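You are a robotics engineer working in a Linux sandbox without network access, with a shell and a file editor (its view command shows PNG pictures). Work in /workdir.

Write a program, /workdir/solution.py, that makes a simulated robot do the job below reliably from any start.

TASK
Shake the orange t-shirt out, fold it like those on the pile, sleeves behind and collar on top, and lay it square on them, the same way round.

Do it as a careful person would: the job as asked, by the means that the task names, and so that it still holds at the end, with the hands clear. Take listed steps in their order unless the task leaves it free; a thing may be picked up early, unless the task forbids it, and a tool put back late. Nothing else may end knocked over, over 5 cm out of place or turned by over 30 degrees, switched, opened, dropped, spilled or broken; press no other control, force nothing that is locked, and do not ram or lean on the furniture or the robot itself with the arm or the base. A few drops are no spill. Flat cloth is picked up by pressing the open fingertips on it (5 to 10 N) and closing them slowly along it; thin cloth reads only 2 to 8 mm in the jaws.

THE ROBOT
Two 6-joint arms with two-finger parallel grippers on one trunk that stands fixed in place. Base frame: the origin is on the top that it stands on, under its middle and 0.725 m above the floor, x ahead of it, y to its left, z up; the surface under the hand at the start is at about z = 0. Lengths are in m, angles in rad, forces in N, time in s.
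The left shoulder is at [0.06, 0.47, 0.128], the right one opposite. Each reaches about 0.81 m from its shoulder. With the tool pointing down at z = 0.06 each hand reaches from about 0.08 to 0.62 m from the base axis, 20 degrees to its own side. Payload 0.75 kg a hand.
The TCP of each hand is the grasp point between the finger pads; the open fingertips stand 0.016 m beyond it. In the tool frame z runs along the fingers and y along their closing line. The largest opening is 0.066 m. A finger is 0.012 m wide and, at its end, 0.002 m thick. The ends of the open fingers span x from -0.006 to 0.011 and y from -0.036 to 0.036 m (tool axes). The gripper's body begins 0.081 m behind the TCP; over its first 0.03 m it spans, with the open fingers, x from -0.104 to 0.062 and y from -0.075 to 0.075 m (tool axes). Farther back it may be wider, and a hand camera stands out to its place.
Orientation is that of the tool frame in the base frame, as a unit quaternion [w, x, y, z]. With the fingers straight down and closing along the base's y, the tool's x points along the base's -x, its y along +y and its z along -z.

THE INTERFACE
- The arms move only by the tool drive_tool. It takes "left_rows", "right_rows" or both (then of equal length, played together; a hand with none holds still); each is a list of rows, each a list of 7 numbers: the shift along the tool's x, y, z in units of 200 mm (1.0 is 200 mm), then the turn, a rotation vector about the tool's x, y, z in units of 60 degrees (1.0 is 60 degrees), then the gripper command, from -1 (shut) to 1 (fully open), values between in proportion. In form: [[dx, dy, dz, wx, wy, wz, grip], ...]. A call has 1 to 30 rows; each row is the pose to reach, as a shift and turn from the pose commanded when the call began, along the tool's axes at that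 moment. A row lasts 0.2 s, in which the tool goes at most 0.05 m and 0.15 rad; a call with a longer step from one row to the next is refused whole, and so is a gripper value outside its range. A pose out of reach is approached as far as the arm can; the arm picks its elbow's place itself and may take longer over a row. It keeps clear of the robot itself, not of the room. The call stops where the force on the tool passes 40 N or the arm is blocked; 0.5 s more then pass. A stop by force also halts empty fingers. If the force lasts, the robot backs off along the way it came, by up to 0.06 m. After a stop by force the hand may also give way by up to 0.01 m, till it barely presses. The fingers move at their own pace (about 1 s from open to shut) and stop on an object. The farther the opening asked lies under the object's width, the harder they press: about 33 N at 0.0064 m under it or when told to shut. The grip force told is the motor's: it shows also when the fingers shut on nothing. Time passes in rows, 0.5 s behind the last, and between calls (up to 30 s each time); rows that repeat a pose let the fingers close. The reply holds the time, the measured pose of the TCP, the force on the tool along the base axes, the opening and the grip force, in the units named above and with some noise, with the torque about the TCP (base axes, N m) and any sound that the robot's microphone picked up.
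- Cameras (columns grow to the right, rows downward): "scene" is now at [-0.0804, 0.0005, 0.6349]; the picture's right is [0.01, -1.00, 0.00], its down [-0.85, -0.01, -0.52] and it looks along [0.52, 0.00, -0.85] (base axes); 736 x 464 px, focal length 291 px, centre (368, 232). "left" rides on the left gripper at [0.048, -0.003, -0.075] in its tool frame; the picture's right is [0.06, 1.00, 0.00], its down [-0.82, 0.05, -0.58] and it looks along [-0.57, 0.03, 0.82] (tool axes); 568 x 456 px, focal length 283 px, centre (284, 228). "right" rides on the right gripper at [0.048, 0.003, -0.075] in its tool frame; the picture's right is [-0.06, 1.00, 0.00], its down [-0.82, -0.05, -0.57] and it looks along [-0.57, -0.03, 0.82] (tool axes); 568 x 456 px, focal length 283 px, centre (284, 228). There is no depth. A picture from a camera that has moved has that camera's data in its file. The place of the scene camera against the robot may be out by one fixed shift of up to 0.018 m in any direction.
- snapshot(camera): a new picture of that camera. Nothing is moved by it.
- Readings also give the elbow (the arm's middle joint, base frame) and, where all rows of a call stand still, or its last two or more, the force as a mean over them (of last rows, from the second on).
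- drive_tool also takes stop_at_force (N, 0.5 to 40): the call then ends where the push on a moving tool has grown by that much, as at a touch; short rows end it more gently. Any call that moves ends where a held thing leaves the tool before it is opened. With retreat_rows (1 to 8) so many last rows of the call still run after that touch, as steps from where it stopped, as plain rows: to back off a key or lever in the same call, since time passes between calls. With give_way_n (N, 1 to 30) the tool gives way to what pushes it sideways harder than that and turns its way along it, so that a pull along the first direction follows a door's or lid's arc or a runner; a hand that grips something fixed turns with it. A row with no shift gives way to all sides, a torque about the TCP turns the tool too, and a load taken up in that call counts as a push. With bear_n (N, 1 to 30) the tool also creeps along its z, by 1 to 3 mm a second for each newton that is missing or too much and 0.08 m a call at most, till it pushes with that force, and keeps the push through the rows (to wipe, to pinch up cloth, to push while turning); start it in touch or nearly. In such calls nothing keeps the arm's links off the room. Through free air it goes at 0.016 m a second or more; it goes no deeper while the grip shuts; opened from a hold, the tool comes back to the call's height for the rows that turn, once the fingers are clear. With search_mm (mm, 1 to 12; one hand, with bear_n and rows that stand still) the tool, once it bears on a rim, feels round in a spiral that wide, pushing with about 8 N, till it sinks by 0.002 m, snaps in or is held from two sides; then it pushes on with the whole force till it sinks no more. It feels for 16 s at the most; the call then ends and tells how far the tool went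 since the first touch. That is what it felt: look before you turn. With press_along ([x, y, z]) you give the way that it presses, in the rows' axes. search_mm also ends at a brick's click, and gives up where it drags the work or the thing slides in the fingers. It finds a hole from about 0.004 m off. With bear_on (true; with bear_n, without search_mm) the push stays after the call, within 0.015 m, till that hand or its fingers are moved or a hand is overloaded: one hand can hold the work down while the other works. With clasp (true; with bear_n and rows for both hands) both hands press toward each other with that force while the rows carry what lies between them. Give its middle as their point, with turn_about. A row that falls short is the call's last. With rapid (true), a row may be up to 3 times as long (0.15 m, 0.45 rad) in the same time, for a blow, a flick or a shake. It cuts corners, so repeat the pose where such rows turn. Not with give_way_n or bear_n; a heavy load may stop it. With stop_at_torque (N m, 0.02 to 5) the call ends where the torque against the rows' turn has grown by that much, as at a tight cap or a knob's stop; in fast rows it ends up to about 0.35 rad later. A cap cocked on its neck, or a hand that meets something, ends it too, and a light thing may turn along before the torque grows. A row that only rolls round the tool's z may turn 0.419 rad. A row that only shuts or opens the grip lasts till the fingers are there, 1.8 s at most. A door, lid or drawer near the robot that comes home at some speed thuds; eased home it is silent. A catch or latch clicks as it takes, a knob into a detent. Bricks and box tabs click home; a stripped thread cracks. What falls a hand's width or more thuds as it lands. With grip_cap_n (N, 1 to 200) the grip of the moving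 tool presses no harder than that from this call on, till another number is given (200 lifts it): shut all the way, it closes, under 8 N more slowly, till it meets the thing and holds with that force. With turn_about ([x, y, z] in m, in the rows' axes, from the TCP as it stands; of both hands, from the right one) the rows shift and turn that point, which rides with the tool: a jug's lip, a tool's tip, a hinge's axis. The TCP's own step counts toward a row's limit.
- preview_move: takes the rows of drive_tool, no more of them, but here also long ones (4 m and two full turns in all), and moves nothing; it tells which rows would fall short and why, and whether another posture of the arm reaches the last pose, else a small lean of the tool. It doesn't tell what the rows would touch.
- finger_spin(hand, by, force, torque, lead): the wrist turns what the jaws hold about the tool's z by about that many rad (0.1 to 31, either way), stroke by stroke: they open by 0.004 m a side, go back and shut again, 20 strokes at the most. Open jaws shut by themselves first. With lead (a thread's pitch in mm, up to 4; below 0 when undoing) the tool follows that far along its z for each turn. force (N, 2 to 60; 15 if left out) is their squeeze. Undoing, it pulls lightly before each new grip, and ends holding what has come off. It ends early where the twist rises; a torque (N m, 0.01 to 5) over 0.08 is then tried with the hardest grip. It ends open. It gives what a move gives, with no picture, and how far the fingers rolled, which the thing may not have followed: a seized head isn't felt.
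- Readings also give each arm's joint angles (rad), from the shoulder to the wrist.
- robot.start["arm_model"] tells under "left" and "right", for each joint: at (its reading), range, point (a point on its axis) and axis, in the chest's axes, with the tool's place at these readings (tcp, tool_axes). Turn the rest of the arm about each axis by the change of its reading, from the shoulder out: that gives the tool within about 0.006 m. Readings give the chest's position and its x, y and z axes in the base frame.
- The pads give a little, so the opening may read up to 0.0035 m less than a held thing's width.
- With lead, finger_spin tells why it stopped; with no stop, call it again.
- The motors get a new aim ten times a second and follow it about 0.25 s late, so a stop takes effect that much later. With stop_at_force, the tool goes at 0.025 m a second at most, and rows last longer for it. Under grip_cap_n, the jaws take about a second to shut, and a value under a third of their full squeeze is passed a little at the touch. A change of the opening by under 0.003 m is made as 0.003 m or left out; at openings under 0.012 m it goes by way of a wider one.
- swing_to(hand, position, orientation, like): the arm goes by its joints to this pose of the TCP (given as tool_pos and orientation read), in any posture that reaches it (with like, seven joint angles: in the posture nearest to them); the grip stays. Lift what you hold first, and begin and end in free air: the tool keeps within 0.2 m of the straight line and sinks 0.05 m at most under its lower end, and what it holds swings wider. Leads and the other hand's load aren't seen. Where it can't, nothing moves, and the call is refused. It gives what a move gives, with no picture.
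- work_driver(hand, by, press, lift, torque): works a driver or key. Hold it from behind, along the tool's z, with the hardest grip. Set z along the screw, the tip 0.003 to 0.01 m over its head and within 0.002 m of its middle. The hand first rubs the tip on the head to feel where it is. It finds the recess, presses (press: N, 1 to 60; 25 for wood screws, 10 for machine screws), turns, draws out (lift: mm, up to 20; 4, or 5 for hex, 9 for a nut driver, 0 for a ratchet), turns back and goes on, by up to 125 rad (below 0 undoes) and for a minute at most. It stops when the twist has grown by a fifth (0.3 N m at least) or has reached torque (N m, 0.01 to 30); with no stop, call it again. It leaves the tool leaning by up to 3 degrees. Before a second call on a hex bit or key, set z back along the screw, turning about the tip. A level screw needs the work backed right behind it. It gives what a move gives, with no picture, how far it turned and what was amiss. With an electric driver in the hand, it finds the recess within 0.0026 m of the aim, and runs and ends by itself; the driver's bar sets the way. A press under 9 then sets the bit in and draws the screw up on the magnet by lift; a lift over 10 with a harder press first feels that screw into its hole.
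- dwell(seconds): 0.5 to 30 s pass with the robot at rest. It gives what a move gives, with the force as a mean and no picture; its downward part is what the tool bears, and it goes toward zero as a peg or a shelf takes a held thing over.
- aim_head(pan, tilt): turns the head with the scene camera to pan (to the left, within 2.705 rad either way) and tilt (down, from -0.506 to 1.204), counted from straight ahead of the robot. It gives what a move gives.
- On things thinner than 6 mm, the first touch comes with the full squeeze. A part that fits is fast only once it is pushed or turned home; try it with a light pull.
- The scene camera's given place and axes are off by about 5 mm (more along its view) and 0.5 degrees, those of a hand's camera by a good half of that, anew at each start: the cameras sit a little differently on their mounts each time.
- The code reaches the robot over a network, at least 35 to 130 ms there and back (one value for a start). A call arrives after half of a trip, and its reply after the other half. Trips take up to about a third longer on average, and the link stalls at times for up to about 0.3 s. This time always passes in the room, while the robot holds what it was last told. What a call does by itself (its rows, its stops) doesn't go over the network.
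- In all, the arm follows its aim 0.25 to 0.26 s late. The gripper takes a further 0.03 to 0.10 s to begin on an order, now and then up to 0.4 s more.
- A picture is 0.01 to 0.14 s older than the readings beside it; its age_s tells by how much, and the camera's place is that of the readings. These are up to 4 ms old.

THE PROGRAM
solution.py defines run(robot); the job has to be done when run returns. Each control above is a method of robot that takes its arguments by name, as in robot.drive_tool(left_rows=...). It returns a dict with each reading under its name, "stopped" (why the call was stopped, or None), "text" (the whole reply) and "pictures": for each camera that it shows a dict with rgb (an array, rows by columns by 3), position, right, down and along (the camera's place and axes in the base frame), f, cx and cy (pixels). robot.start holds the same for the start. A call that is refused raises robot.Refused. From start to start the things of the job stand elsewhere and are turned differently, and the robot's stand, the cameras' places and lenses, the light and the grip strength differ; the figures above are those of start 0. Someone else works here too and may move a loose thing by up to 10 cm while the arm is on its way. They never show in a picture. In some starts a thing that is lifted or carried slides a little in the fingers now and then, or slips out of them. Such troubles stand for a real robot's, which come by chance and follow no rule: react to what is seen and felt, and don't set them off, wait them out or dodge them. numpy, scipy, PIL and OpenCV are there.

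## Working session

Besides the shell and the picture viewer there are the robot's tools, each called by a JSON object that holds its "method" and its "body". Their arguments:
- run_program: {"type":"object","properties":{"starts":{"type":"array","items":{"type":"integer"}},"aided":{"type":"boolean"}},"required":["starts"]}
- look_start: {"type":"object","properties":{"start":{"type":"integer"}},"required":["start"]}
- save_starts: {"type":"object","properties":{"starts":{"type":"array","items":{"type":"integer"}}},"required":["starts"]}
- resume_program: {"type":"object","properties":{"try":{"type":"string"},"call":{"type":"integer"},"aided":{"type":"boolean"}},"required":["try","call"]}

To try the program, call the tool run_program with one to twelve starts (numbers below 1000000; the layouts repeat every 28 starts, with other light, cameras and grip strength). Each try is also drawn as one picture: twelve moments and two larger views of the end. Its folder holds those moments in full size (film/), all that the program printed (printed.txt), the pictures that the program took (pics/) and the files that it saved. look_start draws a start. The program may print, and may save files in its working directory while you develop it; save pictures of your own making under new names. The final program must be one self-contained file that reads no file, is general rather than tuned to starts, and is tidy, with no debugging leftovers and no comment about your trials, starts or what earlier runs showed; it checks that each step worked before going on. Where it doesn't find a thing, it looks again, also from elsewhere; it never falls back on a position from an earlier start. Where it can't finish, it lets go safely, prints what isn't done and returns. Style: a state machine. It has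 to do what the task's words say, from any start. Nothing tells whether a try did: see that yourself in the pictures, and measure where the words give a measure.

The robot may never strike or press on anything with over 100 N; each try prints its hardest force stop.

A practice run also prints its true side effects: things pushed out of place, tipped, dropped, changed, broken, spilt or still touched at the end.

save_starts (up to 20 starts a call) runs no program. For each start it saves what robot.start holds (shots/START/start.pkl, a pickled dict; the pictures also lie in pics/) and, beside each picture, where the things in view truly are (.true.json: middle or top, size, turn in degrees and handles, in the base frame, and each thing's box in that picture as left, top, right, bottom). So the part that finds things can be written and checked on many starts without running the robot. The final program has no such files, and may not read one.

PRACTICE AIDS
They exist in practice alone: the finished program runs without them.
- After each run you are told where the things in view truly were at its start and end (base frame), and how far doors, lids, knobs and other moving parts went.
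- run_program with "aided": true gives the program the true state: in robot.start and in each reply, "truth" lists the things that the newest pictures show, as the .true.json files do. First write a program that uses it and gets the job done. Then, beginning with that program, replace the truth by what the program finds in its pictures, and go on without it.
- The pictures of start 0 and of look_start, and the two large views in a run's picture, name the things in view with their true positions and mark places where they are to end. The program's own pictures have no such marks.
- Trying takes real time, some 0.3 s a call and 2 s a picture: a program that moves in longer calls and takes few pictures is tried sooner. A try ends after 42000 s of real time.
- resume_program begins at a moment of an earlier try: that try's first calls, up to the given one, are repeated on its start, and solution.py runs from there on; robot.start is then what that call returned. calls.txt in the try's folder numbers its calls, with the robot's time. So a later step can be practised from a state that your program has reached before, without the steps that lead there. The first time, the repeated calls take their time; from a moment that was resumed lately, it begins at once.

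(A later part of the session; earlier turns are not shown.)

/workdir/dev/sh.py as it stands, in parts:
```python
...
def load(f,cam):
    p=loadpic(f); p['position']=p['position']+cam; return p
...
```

View /workdir/dev/o.png

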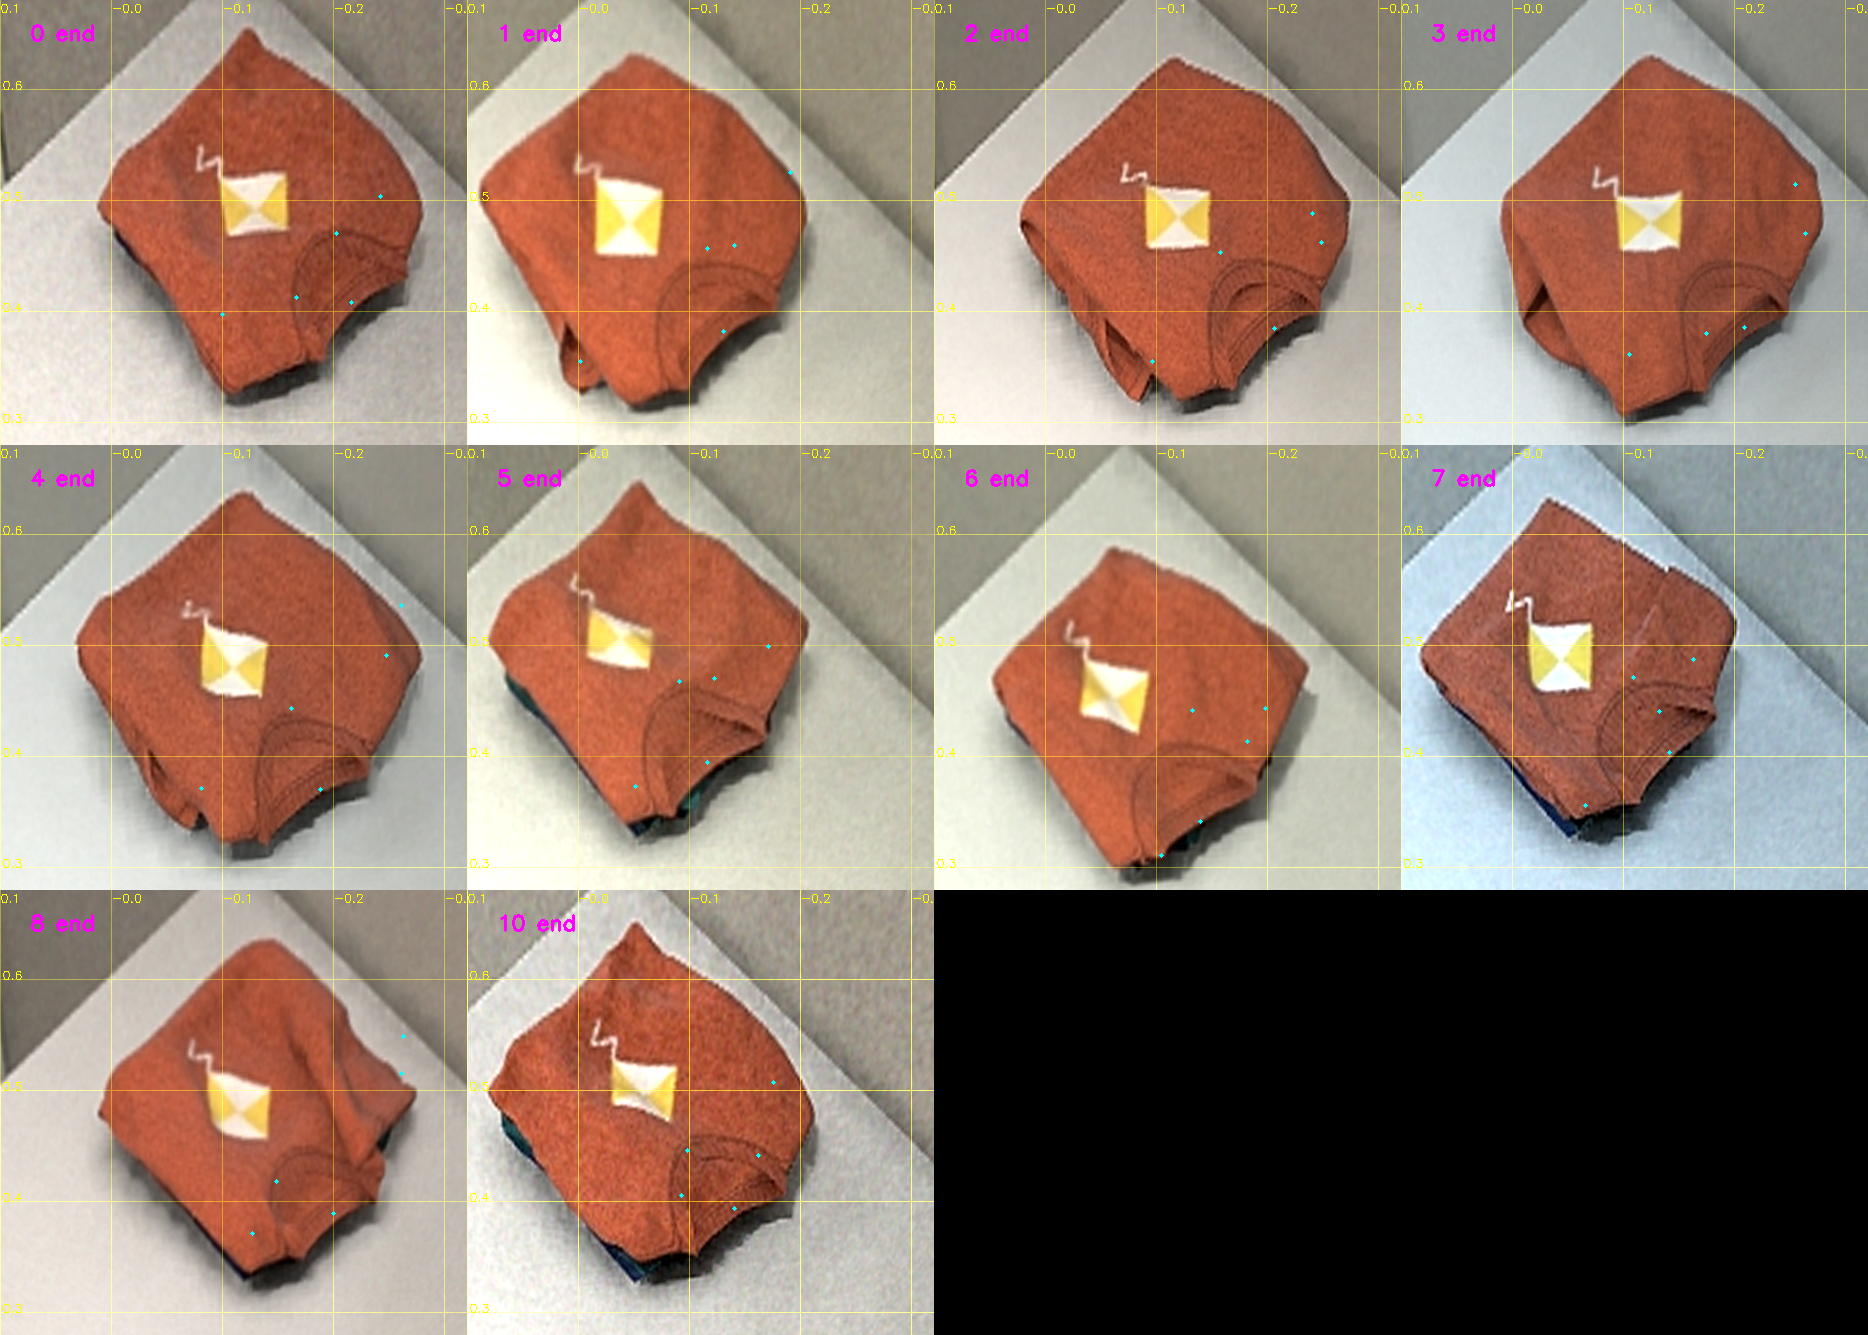

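```bash
cd /workdir/dev; COLS=5 RES=0.0014 BOX="(0.0,0.5),(-0.28,0.24)" python3 sh.py 015 fold_onto_pile; cp o.png o1.png; COLS=4 RES=0.0016 BOX="(0.0,0.56),(-0.32,0.36)" python3 sh.py 015 lay_by_diagonal; cp o.png o2.png
```

```text
(no output)
```

View /workdir/dev/o1.png

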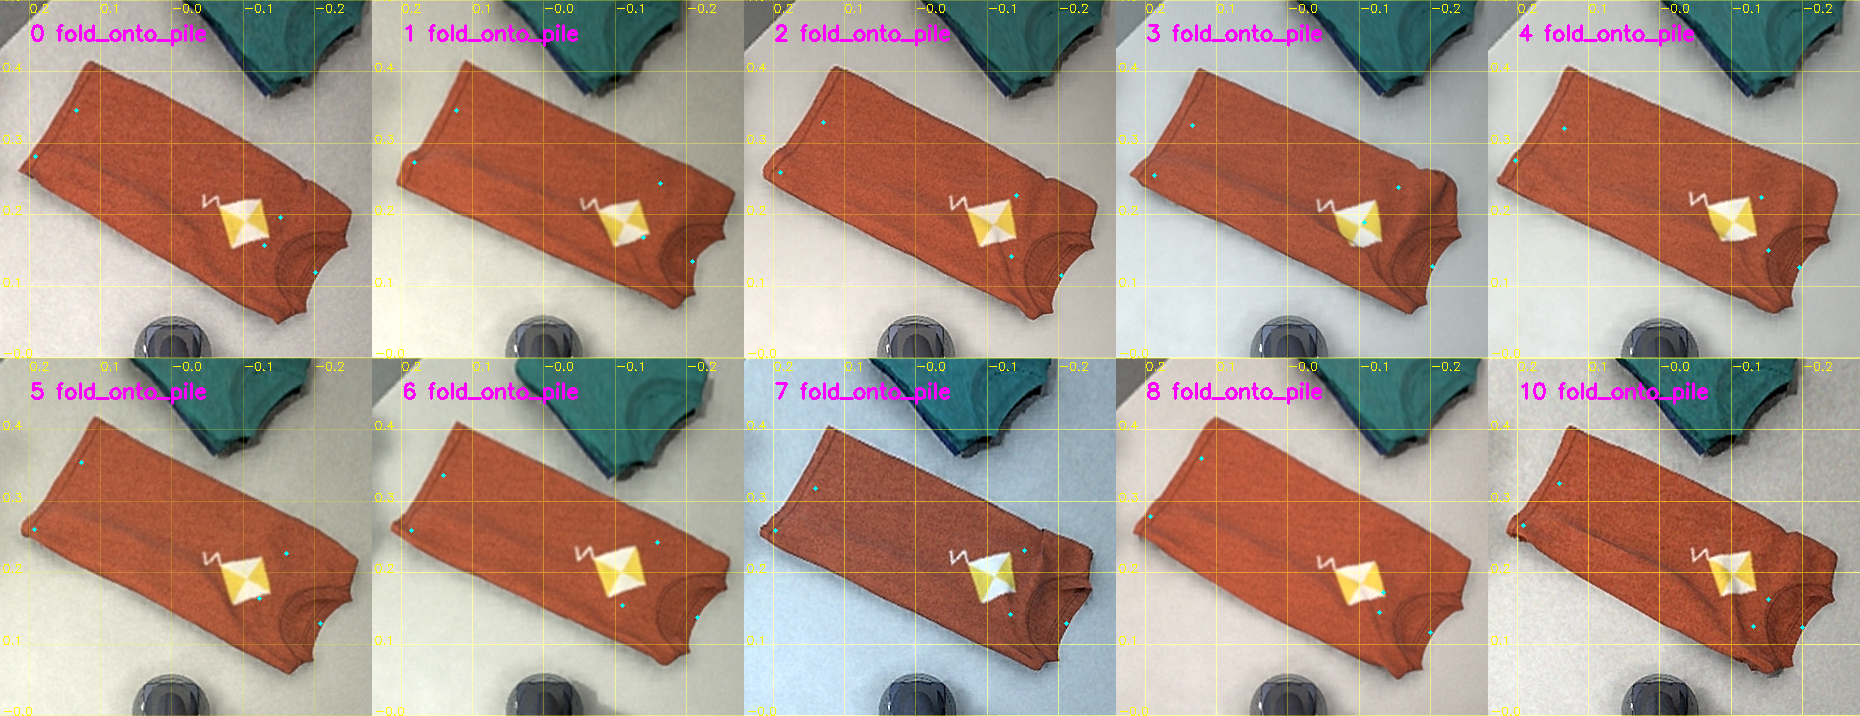

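View /workdir/dev/o2.png

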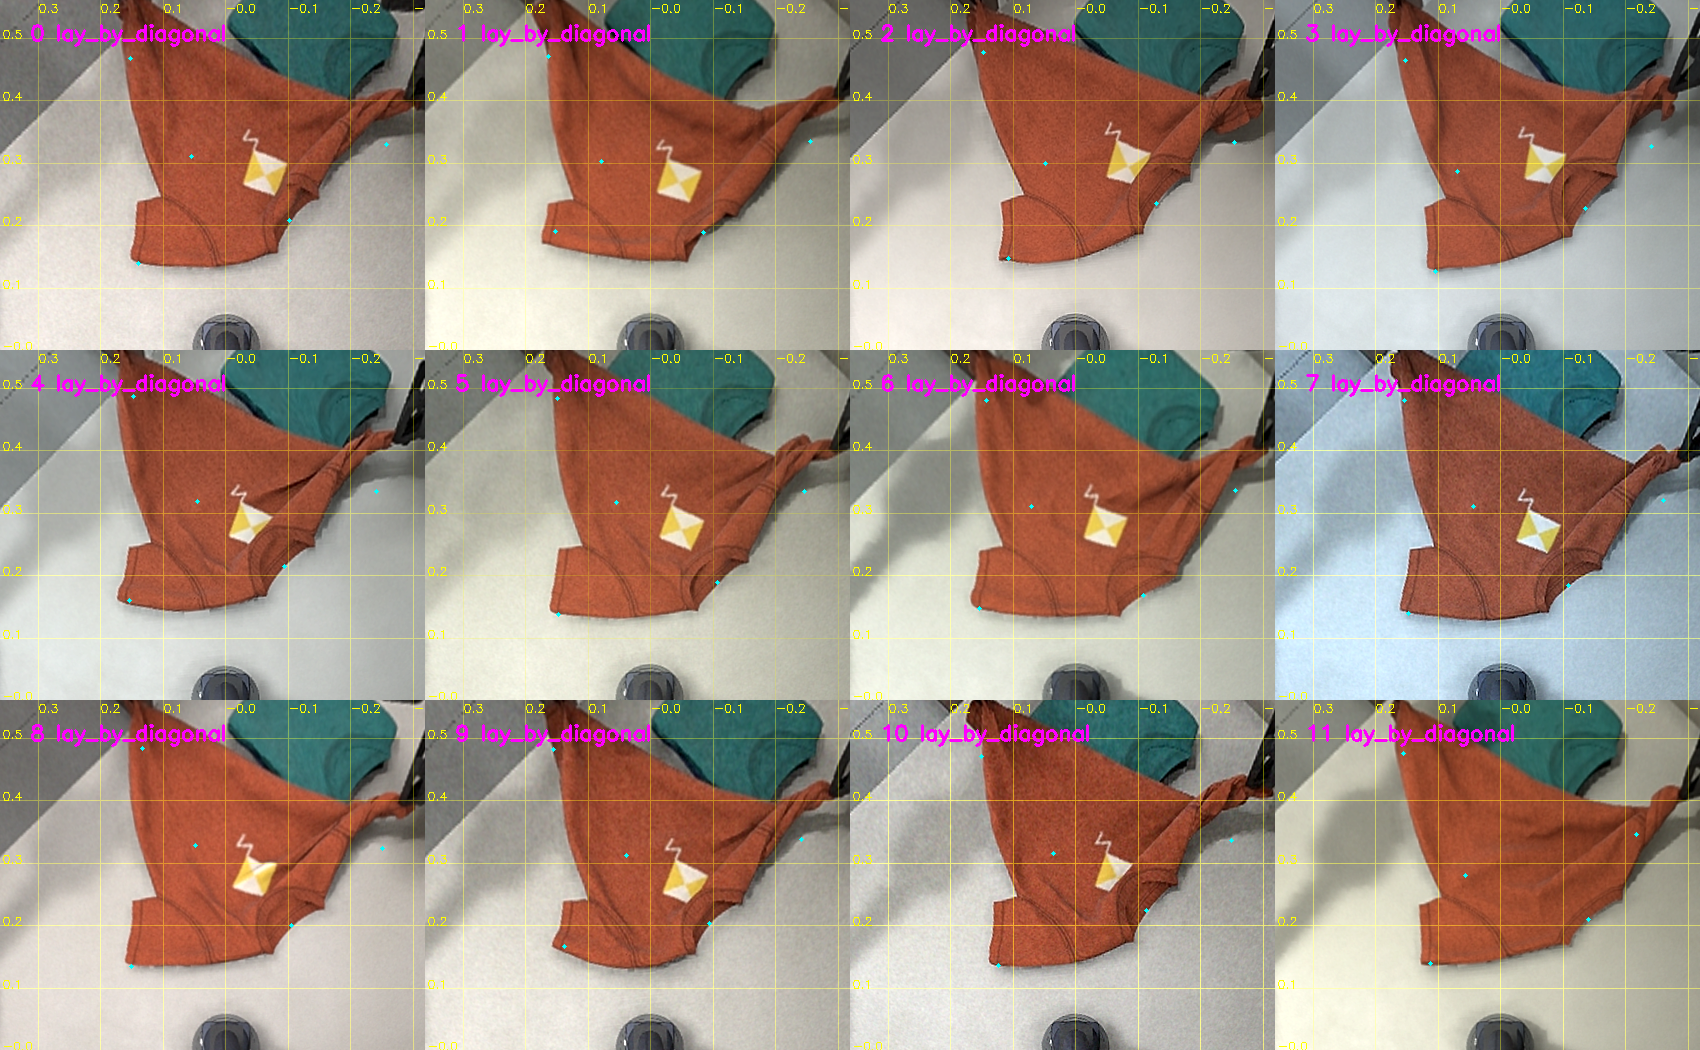

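```bash
cd /workdir/dev; COLS=4 python3 sh.py 015 hangP,ready,placed,end 0,3,4,7 raw; cp o.png o1.png; ls ../runs/015_start5/pics | tail -3; python3 - <<'E'
import cv2,glob,numpy as np
ims=[]
for s in [0,1,2,3,4,5,6,7,8,10]:
    f=sorted(glob.glob(f'/workdir/runs/015_start{s}/pics/*_left.png'))[-1]
    im=cv2.imread(f)[:330]; im=cv2.resize(im,None,fx=.8,fy=.8,interpolation=cv2.INTER_AREA); cv2.putText(im,str(s),(10,30),0,1,(255,0,255),2); ims.append(im)
ims+= [ims[0]*0]*2
cv2.imwrite('o2.png',np.vstack([np.hstack(ims[i:i+4]) for i in range(0,12,4)]))
E
```

```text
083_scene.png
085_left.json
085_left.png
```

View /workdir/dev/o1.png

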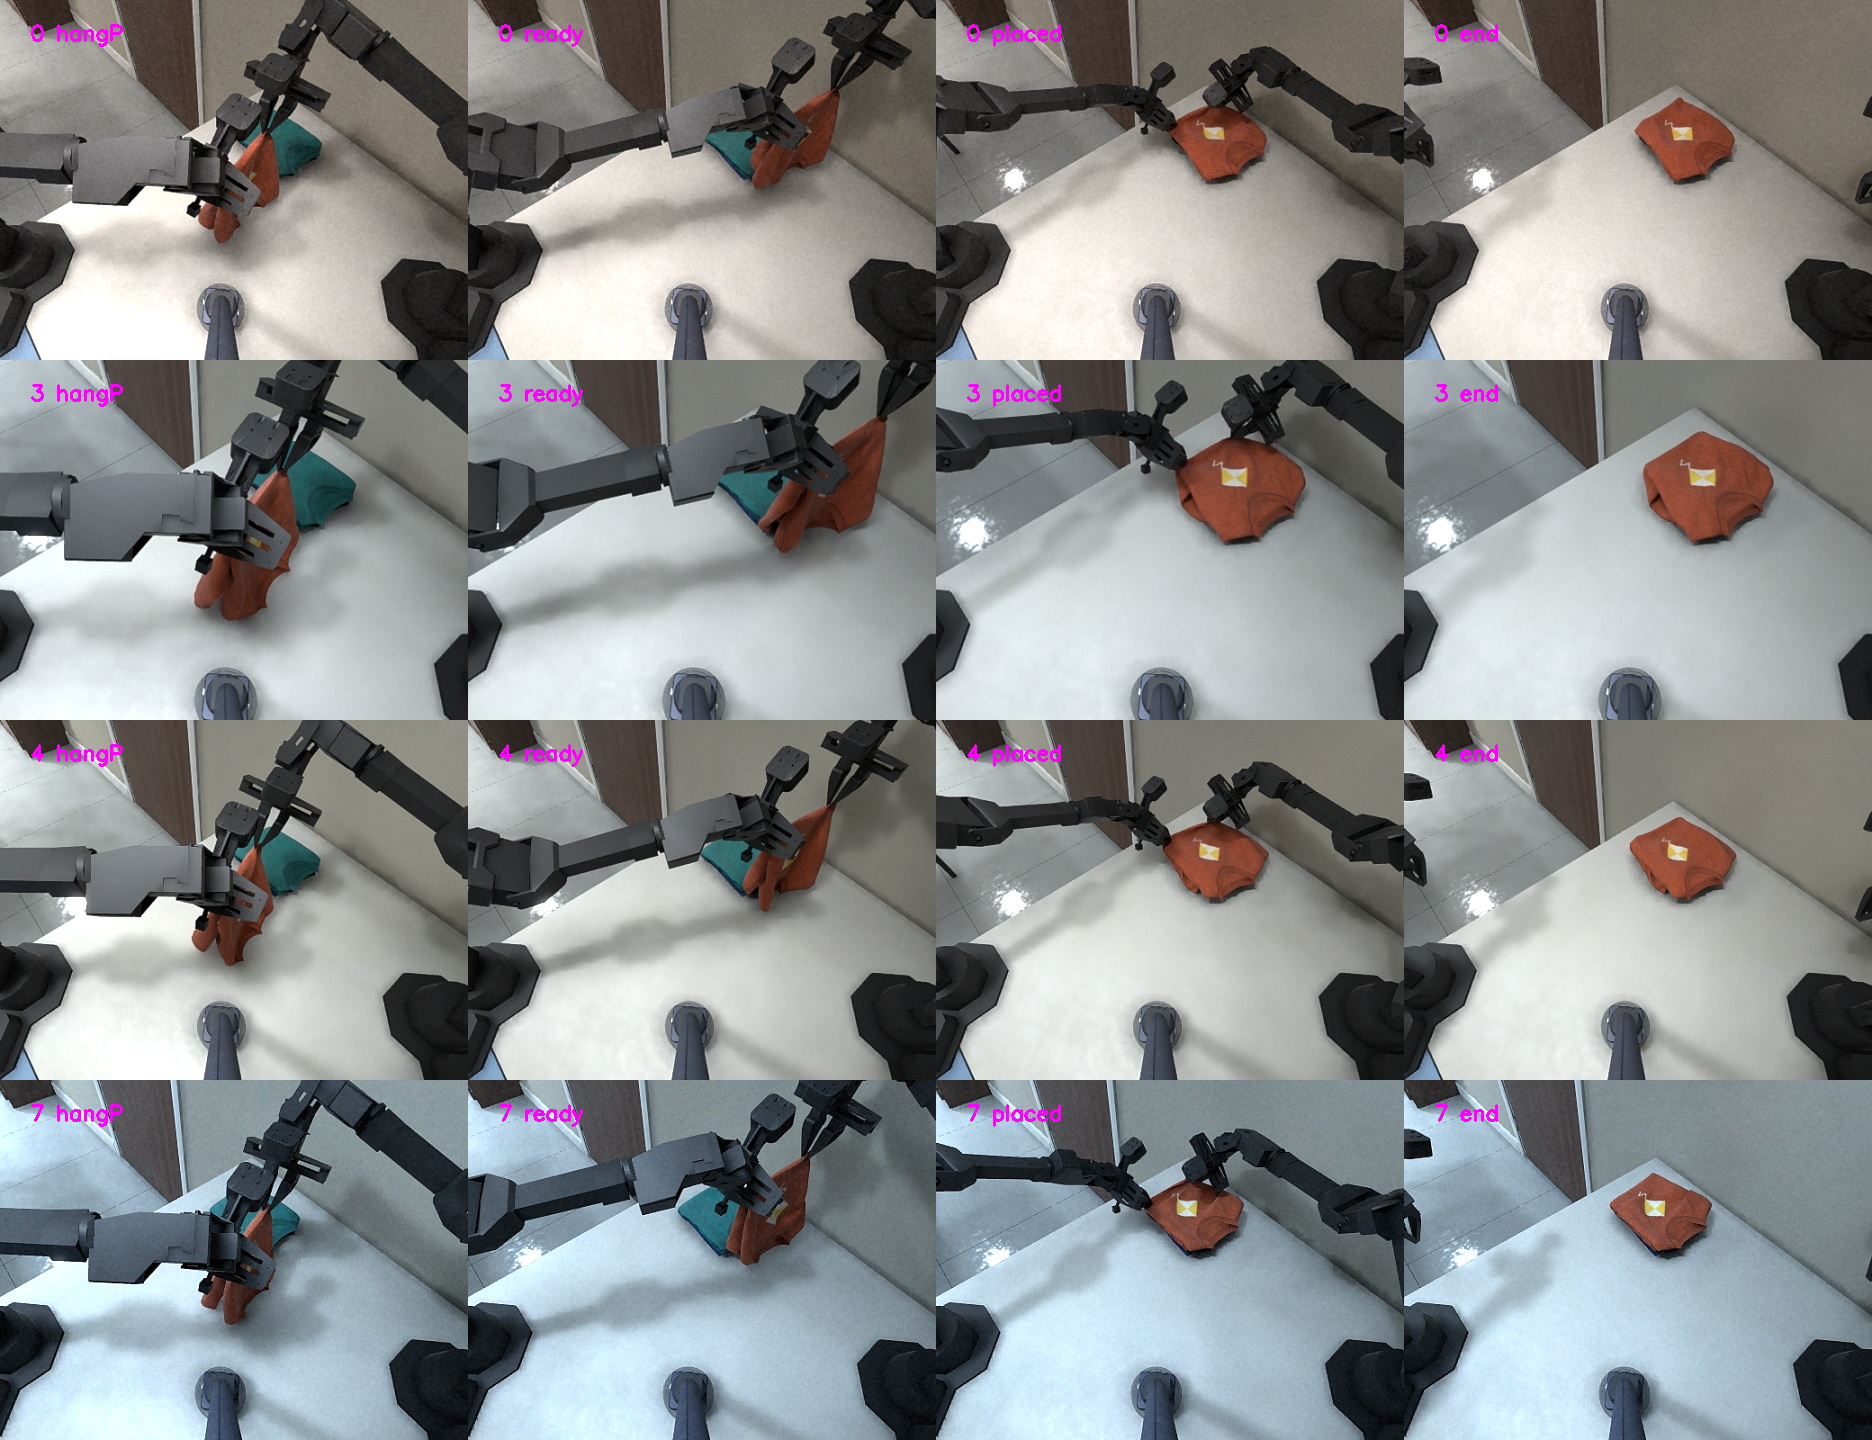

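View /workdir/dev/o2.png

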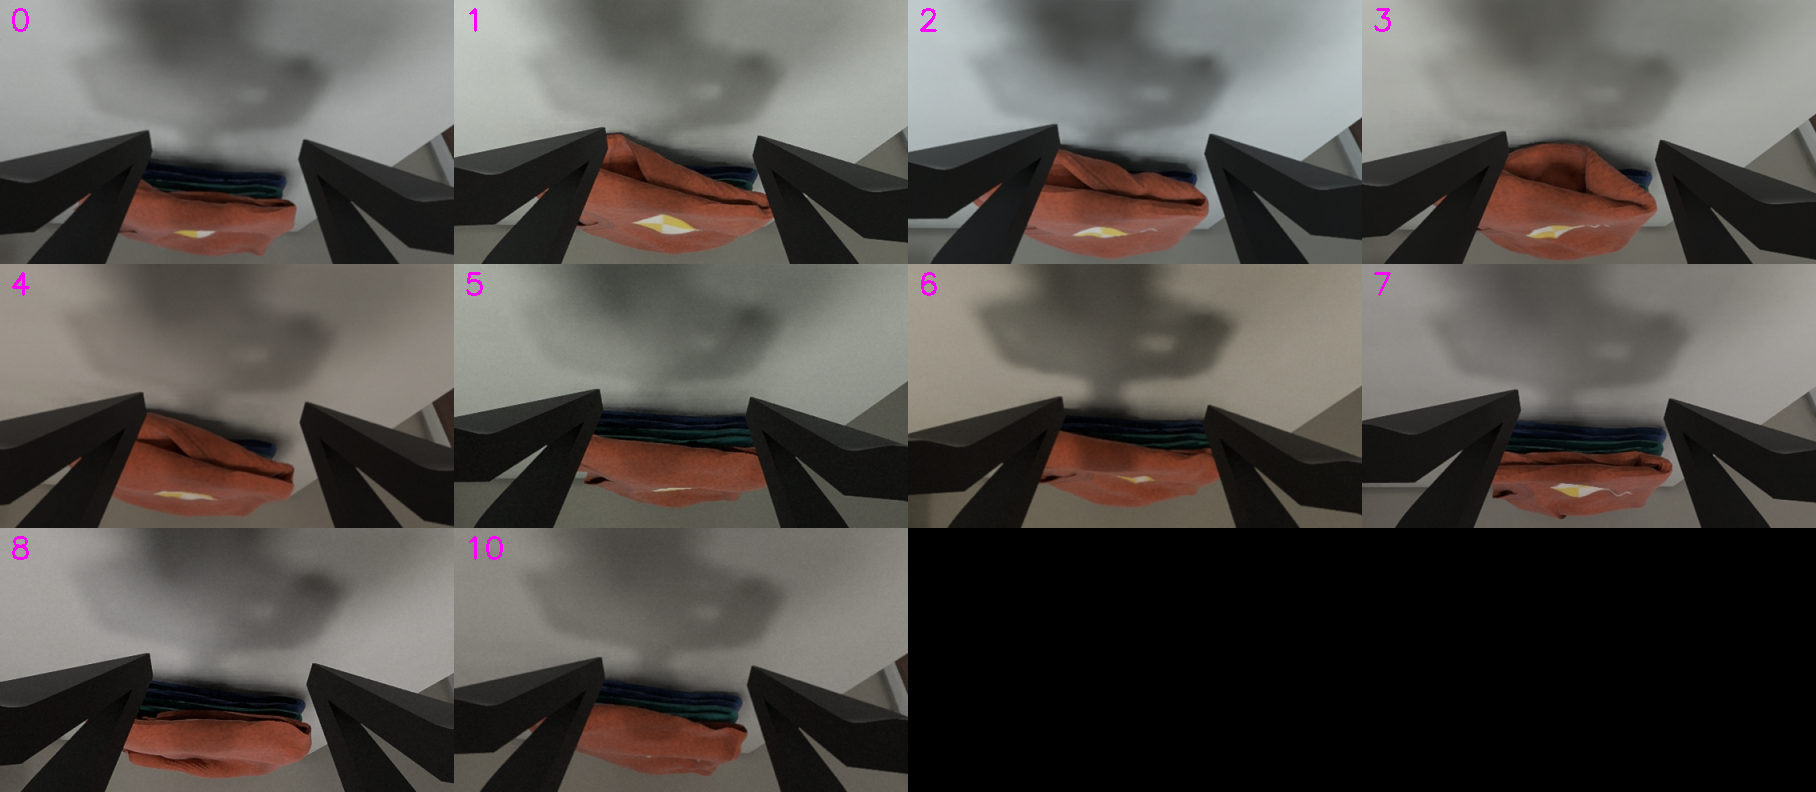

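```bash
cd /workdir/dev; COLS=4 RES=0.0016 BOX="(0.0,0.56),(-0.38,0.36)" python3 sh.py 015 spread,lay_by_sleeves,lay_by_diagonal1,lay_by_diagonal3,turn_over 9,11; grep -E "STATE|t=" ../runs/015_start5/log.txt | awk '/STATE/{print t,$0} /t=/{t=$2" "$3}'; tail -4 ../runs/015_start5/log.txt | cut -c1-200
```

```text
 STATE survey
 STATE pick_up
t=9.6 (341s) STATE find_tips
t=42.8 (1289s) STATE spread
t=49.6 (1488s) STATE take_sleeve
t=58.9 (1765s) STATE lay_by_sleeves
t=78.6 (2306s) STATE lay_by_diagonal
t=100.6 (2963s) STATE fold_sides
t=114.9 (3340s) STATE fold_onto_pile
  #72 snap scene [[0.499, -0.171, 0.046], [0.373, -0.052, 0.047], [0.467, -0.091, 0.048], [0.47, -0.123, 0.055]] [0.394, -0.116, 0.043] 0.32
  #73 t=142.7 (4132s) n=4 rapid | l [0.348, 0.108, 0.085] F[-3.1, 6.7, -0.3] w0.0659 
LOOK fold_onto_pile1
  #74 snap left [[0.499, -0.171, 0.046], [0.373, -0.052, 0.047], [0.467, -0.091, 0.048], [0.47, -0.123, 0.055]] [0.394, -0.116, 0.043] 0.32
```

View /workdir/dev/o.png

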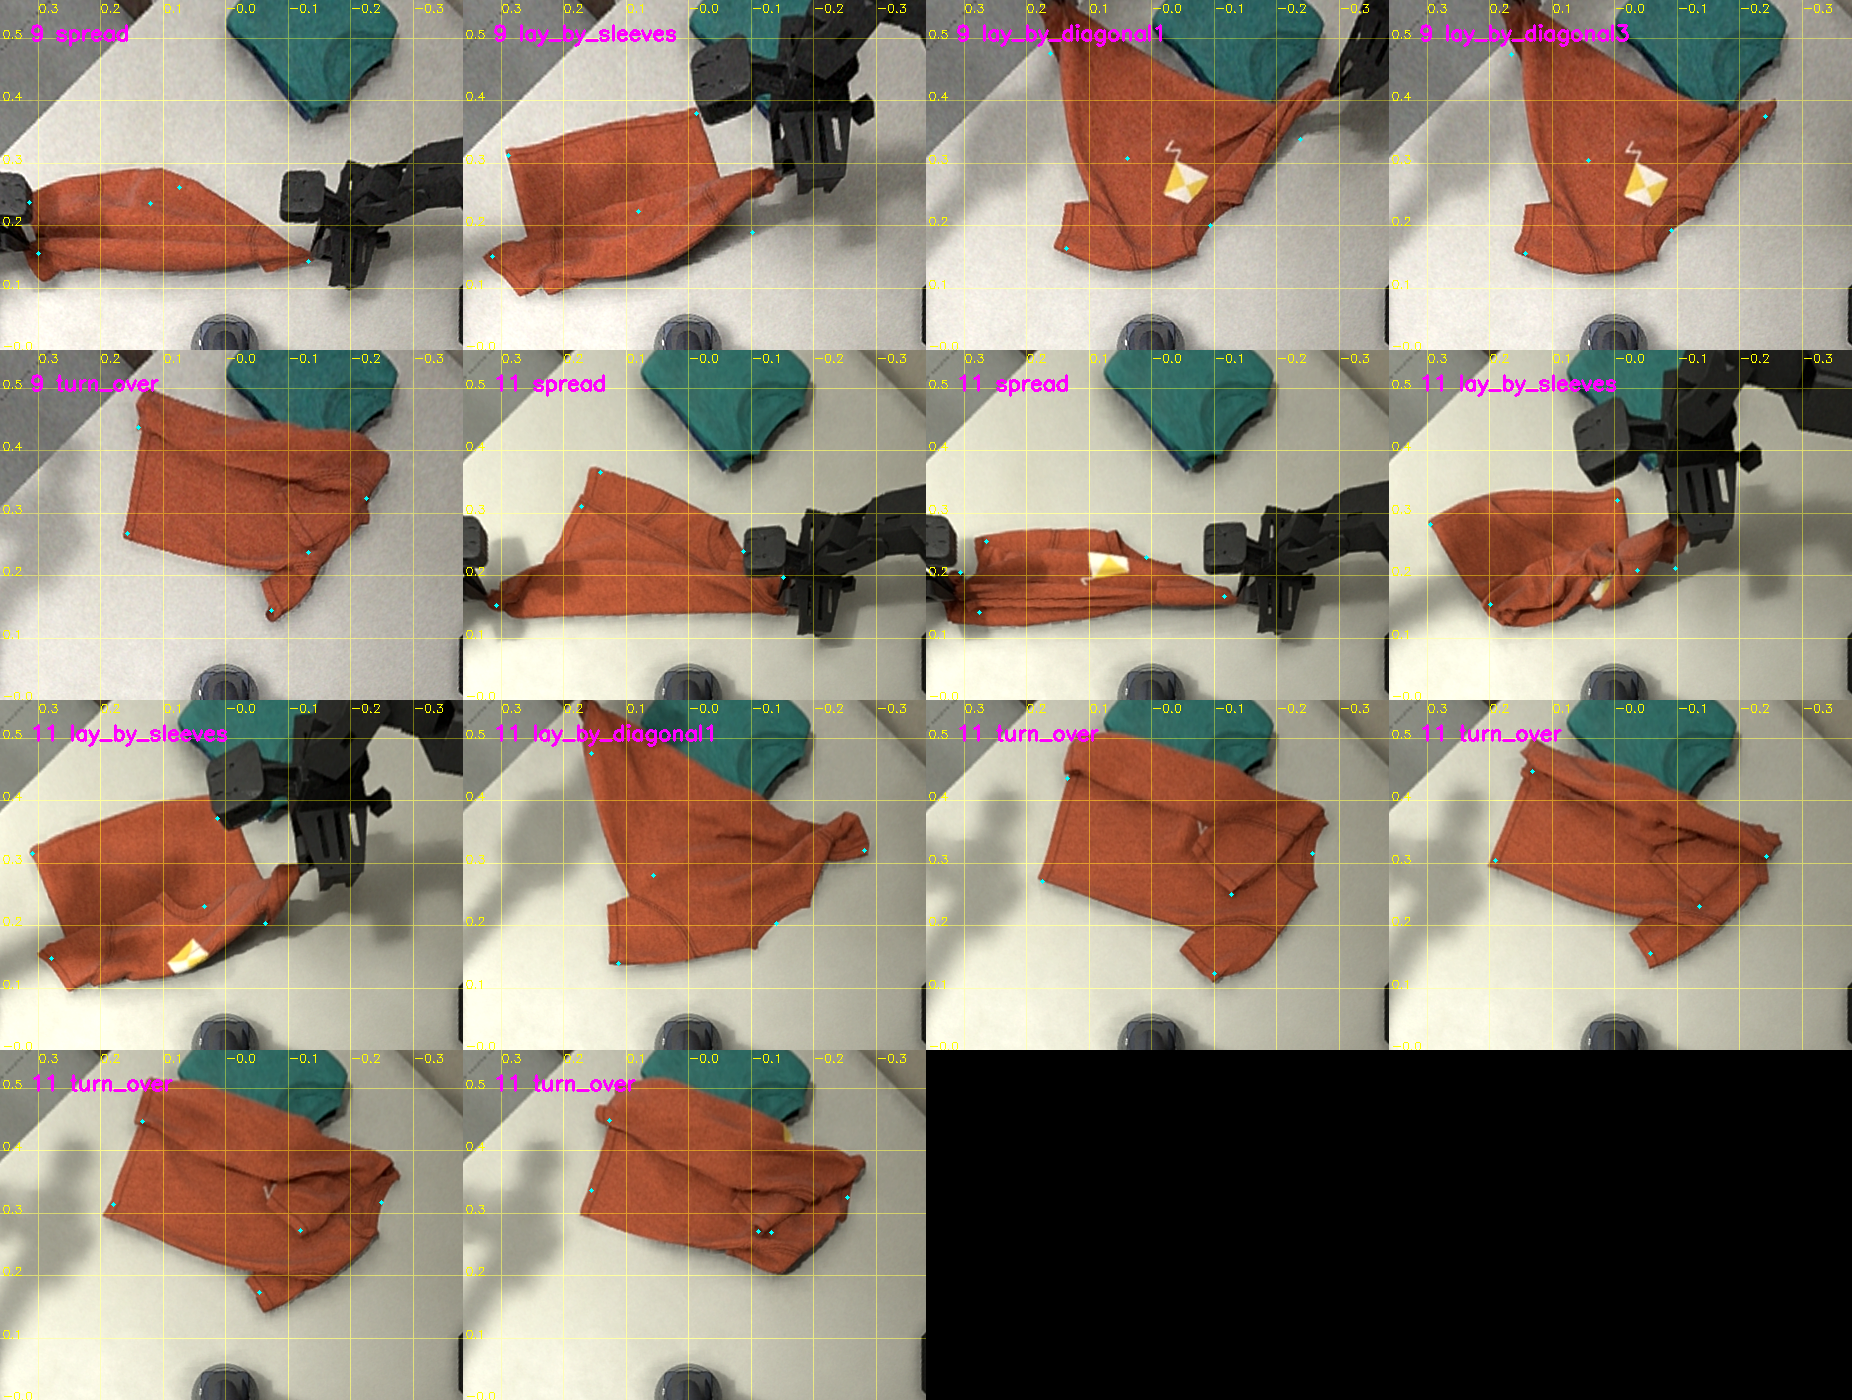

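```bash
cd /workdir/dev; cat > endm.py <<'E'
"""endm.py run : end state in the pile's frame"""
import pickle,sys,glob,numpy as np,math
run=sys.argv[1]
for s in sorted(int(d.split('start')[1]) for d in glob.glob(f'/workdir/runs/{run}_start*')):
    try: rec=pickle.load(open(f'/workdir/runs/{run}_start{s}/rec.pkl','rb'))
    except Exception as e: print(s,e); continue
    T=[r[3]['truth'] for r in rec if r[0]=='snapshot' and r[1]['camera']=='scene' and r[3].get('truth')]
    if not T: continue
    teal=[x for t in T for x in t if 'teal' in x['name']][-1]; o=[x for x in T[-1] if 'orange' in x['name']][0]
    if len(sys.argv)>2: print(teal,o); break
    c=np.array(teal.get('middle',teal.get('pos')))[:2]; a=math.radians(46); A=np.array([[math.sin(a),-math.cos(a)],[math.cos(a),math.sin(a)]])
    L=lambda p:np.round(1000*np.append(A@(np.array(p[:2])-c),p[2:])).astype(int).tolist()
    print(s,'B,A,C,D',[L(p) for p in o['own_corners']],'neck',L(o['neck']),'box',[L(p)[:2] for p in o['corners']],'top',o.get('top_z'),o['lies_open'])
E
python3 endm.py 015 x; python3 endm.py 015; for s in 0 1 2 3 4 5 6 7 8 10; do echo "== $s"; awk '/STATE fold_onto_pile/{f=1} f&&/t=/' runs/015_start$s/log.txt 2>/dev/null; awk '/STATE fold_onto_pile/{f=1} f&&/ t=/' ../runs/015_start$s/log.txt | sed -E 's/F\[[^]]*\]//g' | sed -n '3,6p' | cut -c1-150; done
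```

```text
{'name': 'folded teal t-shirt', 'centre': [0.48, -0.131, 0.031], 'size': [0.189, 0.229, 0.021], 'yaw': 136.0, 'tilt': 0, 'foot_top_z': [0.021, 0.042]} {'name': 'orange t-shirt', 'centre': [0.49, -0.127, 0.052], 'corners': [[0.49, 0.017, 0.049], [0.339, -0.113, 0.032], [0.497, -0.276, 0.043], [0.63, -0.112, 0.061]], 'top_z': 0.072, 'own_corners': [[0.503, -0.242, 0.042], [0.397, -0.1, 0.061], [0.412, -0.167, 0.043], [0.47, -0.203, 0.054]], 'lies_open': 0.36, 'neck': [0.408, -0.216, 0.043]}
== 0
  #84 t=157.2 (4331s) n=9 bear_n | l [0.168, 0.023, 0.023]  w0.0041 | r [0.306, -0.057, 0.027]  w0.0046 
  #85 t=158.6 (4369s) n=3 rapid | l [0.177, 0.016, 0.236]  w0.0039 | r [0.317, -0.064, 0.245]  w0.0046 
  #87 t=160.7 (4412s) n=7 | l [0.337, -0.154, 0.247]  w0.0039 | r [0.445, -0.27, 0.258]  w0.0046 
  #89 t=163.1 (4481s) n=9 | l [0.494, -0.001, 0.077]  w0.0039 | r [0.594, -0.126, 0.075]  w0.0044 
== 1
  #84 t=152.9 (4123s) n=9 bear_n | l [0.173, 0.007, 0.022]  w0.0051 | r [0.316, -0.055, 0.017]  w0.0039 
  #85 t=154.9 (4189s) n=7 rapid | l [0.359, -0.076, 0.221]  w0.0051 | r [0.468, -0.187, 0.237]  w0.0036 
  #87 t=157.5 (4267s) n=8 | l [0.491, 0.069, 0.079]  w0.005 | r [0.593, -0.05, 0.073]  w0.0033 
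  #89 t=162.0 (4340s) n=15 rapid | l [0.199, 0.401, 0.241]  w0.0299 | r [0.198, -0.398, 0.239]  w0.0302 
== 2
  #84 t=148.0 (4310s) n=9 bear_n | l [0.168, 0.014, 0.02]  w0.0053 | r [0.303, -0.054, 0.025]  w0.0041 
  #85 t=150.2 (4407s) n=8 rapid | l [0.354, -0.133, 0.224]  w0.005 | r [0.463, -0.245, 0.237]  w0.0041 
  #87 t=152.6 (4515s) n=8 | l [0.491, 0.001, 0.078]  w0.005 | r [0.589, -0.114, 0.074]  w0.0038 
  #89 t=156.9 (4593s) n=14 rapid | l [0.197, 0.397, 0.238]  w0.03 | r [0.198, -0.398, 0.239]  w0.03 
== 3
  #86 t=156.3 (4194s) n=9 bear_n | l [0.178, 0.014, 0.023]  w0.0044 | r [0.304, -0.041, 0.017]  w0.0035 
  #87 t=157.5 (4221s) n=3 rapid | l [0.19, 0.008, 0.232]  w0.0042 | r [0.32, -0.05, 0.227]  w0.0031 
  #89 t=159.8 (4258s) n=8 | l [0.341, -0.157, 0.247]  w0.004 | r [0.443, -0.262, 0.254]  w0.0031 
  #91 t=162.2 (4316s) n=9 | l [0.498, -0.003, 0.076]  w0.0042 | r [0.586, -0.117, 0.071]  w0.0031 
== 4
  #86 t=157.8 (4281s) n=9 bear_n | l [0.172, 0.019, 0.023]  w0.0065 | r [0.311, -0.036, 0.018]  w0.0043 
  #87 t=159.1 (4311s) n=3 rapid | l [0.184, 0.009, 0.232]  w0.0063 | r [0.325, -0.048, 0.224]  w0.0037 
  #89 t=161.3 (4356s) n=8 | l [0.337, -0.15, 0.246]  w0.0063 | r [0.443, -0.265, 0.251]  w0.0037 
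  #91 t=163.8 (4413s) n=9 | l [0.497, 0.007, 0.077]  w0.0063 | r [0.59, -0.114, 0.071]  w0.0037 
== 5
  #66 t=127.8 (3719s) n=9 bear_n | l [0.178, 0.01, 0.023]  w0.0061 | r [0.307, -0.053, 0.02]  w0.0061 
  #67 t=129.8 (3784s) n=7 rapid | l [0.355, -0.075, 0.227]  w0.0053 | r [0.458, -0.182, 0.24]  w0.0053 
  #69 t=132.0 (3866s) n=8 | l [0.495, 0.066, 0.077]  w0.0053 | r [0.585, -0.052, 0.072]  w0.0049 
  #71 t=141.3 (4128s) n=15 rapid | l [0.199, 0.4, 0.236]  w0.0304 | r [0.201, -0.398, 0.235]  w0.03 
== 6
  #66 t=121.3 (3357s) n=9 bear_n | l [0.178, 0.008, 0.024]  w0.0048 | r [0.306, -0.048, 0.024]  w0.0038 
  #67 t=123.3 (3443s) n=7 rapid | l [0.325, -0.108, 0.224]  w0.0046 | r [0.426, -0.21, 0.235]  w0.0036 
  #69 t=125.6 (3552s) n=8 | l [0.458, 0.036, 0.076]  w0.0045 | r [0.552, -0.077, 0.074]  w0.0036 
  #71 t=129.6 (3655s) n=14 rapid | l [0.197, 0.398, 0.239]  w0.0305 | r [0.198, -0.4, 0.238]  w0.0296 
== 7
  #61 t=133.3 (3866s) n=9 bear_n | l [0.17, 0.011, 0.022]  w0.0062 | r [0.3, -0.049, 0.018]  w0.0065 
  #62 t=134.6 (3905s) n=3 rapid | l [0.185, 0.005, 0.232]  w0.0062 | r [0.317, -0.056, 0.224]  w0.0065 
  #64 t=136.6 (3955s) n=6 | l [0.336, -0.086, 0.254]  w0.006 | r [0.439, -0.192, 0.265]  w0.0065 
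  #66 t=139.1 (4050s) n=9 | l [0.487, 0.069, 0.077]  w0.006 | r [0.582, -0.043, 0.071]  w0.006 
== 8
  #66 t=137.0 (3879s) n=9 bear_n | l [0.165, 0.019, 0.018]  w0.0077 | r [0.314, -0.056, 0.019]  w0.0035 
  #67 t=138.4 (3919s) n=3 rapid | l [0.176, 0.011, 0.226]  w0.0035 | r [0.327, -0.065, 0.23]  w0.0032 
  #69 t=140.5 (3968s) n=7 | l [0.325, -0.151, 0.244]  w0.0034 | r [0.45, -0.275, 0.253]  w0.0032 
  #71 t=143.1 (4049s) n=9 | l [0.481, 0.005, 0.073]  w0.0034 | r [0.596, -0.127, 0.072]  w0.0032 
== 10
  #86 t=154.5 (4320s) n=9 bear_n | l [0.171, 0.022, 0.022]  w0.0033 | r [0.304, -0.042, 0.025]  w0.0042 
  #87 t=156.5 (4366s) n=7 rapid | l [0.355, -0.069, 0.222]  w0.0033 | r [0.454, -0.189, 0.229]  w0.004 
  #89 t=158.8 (4420s) n=8 | l [0.497, 0.066, 0.074]  w0.0033 | r [0.587, -0.057, 0.069]  w0.0037 
  #91 t=163.4 (4486s) n=15 rapid | l [0.194, 0.398, 0.238]  w0.0301 | r [0.197, -0.403, 0.226]  w0.0297 Traceback (most recent call last):
  File "/workdir/dev/endm.py", line 11, in <module>
    c=np.array(teal.get('middle',teal.get('pos')))[:2]; a=math.radians(46); A=np.array([[math.sin(a),-math.cos(a)],[math.cos(a),math.sin(a)]])
      ~~~~~~~~~~~~~~~~~~~~~~~~~~~~~~~~~~~~~~~~~~~~^^^^
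IndexError: too many indices for array: array is 0-dimensional, but 1 were indexed
```

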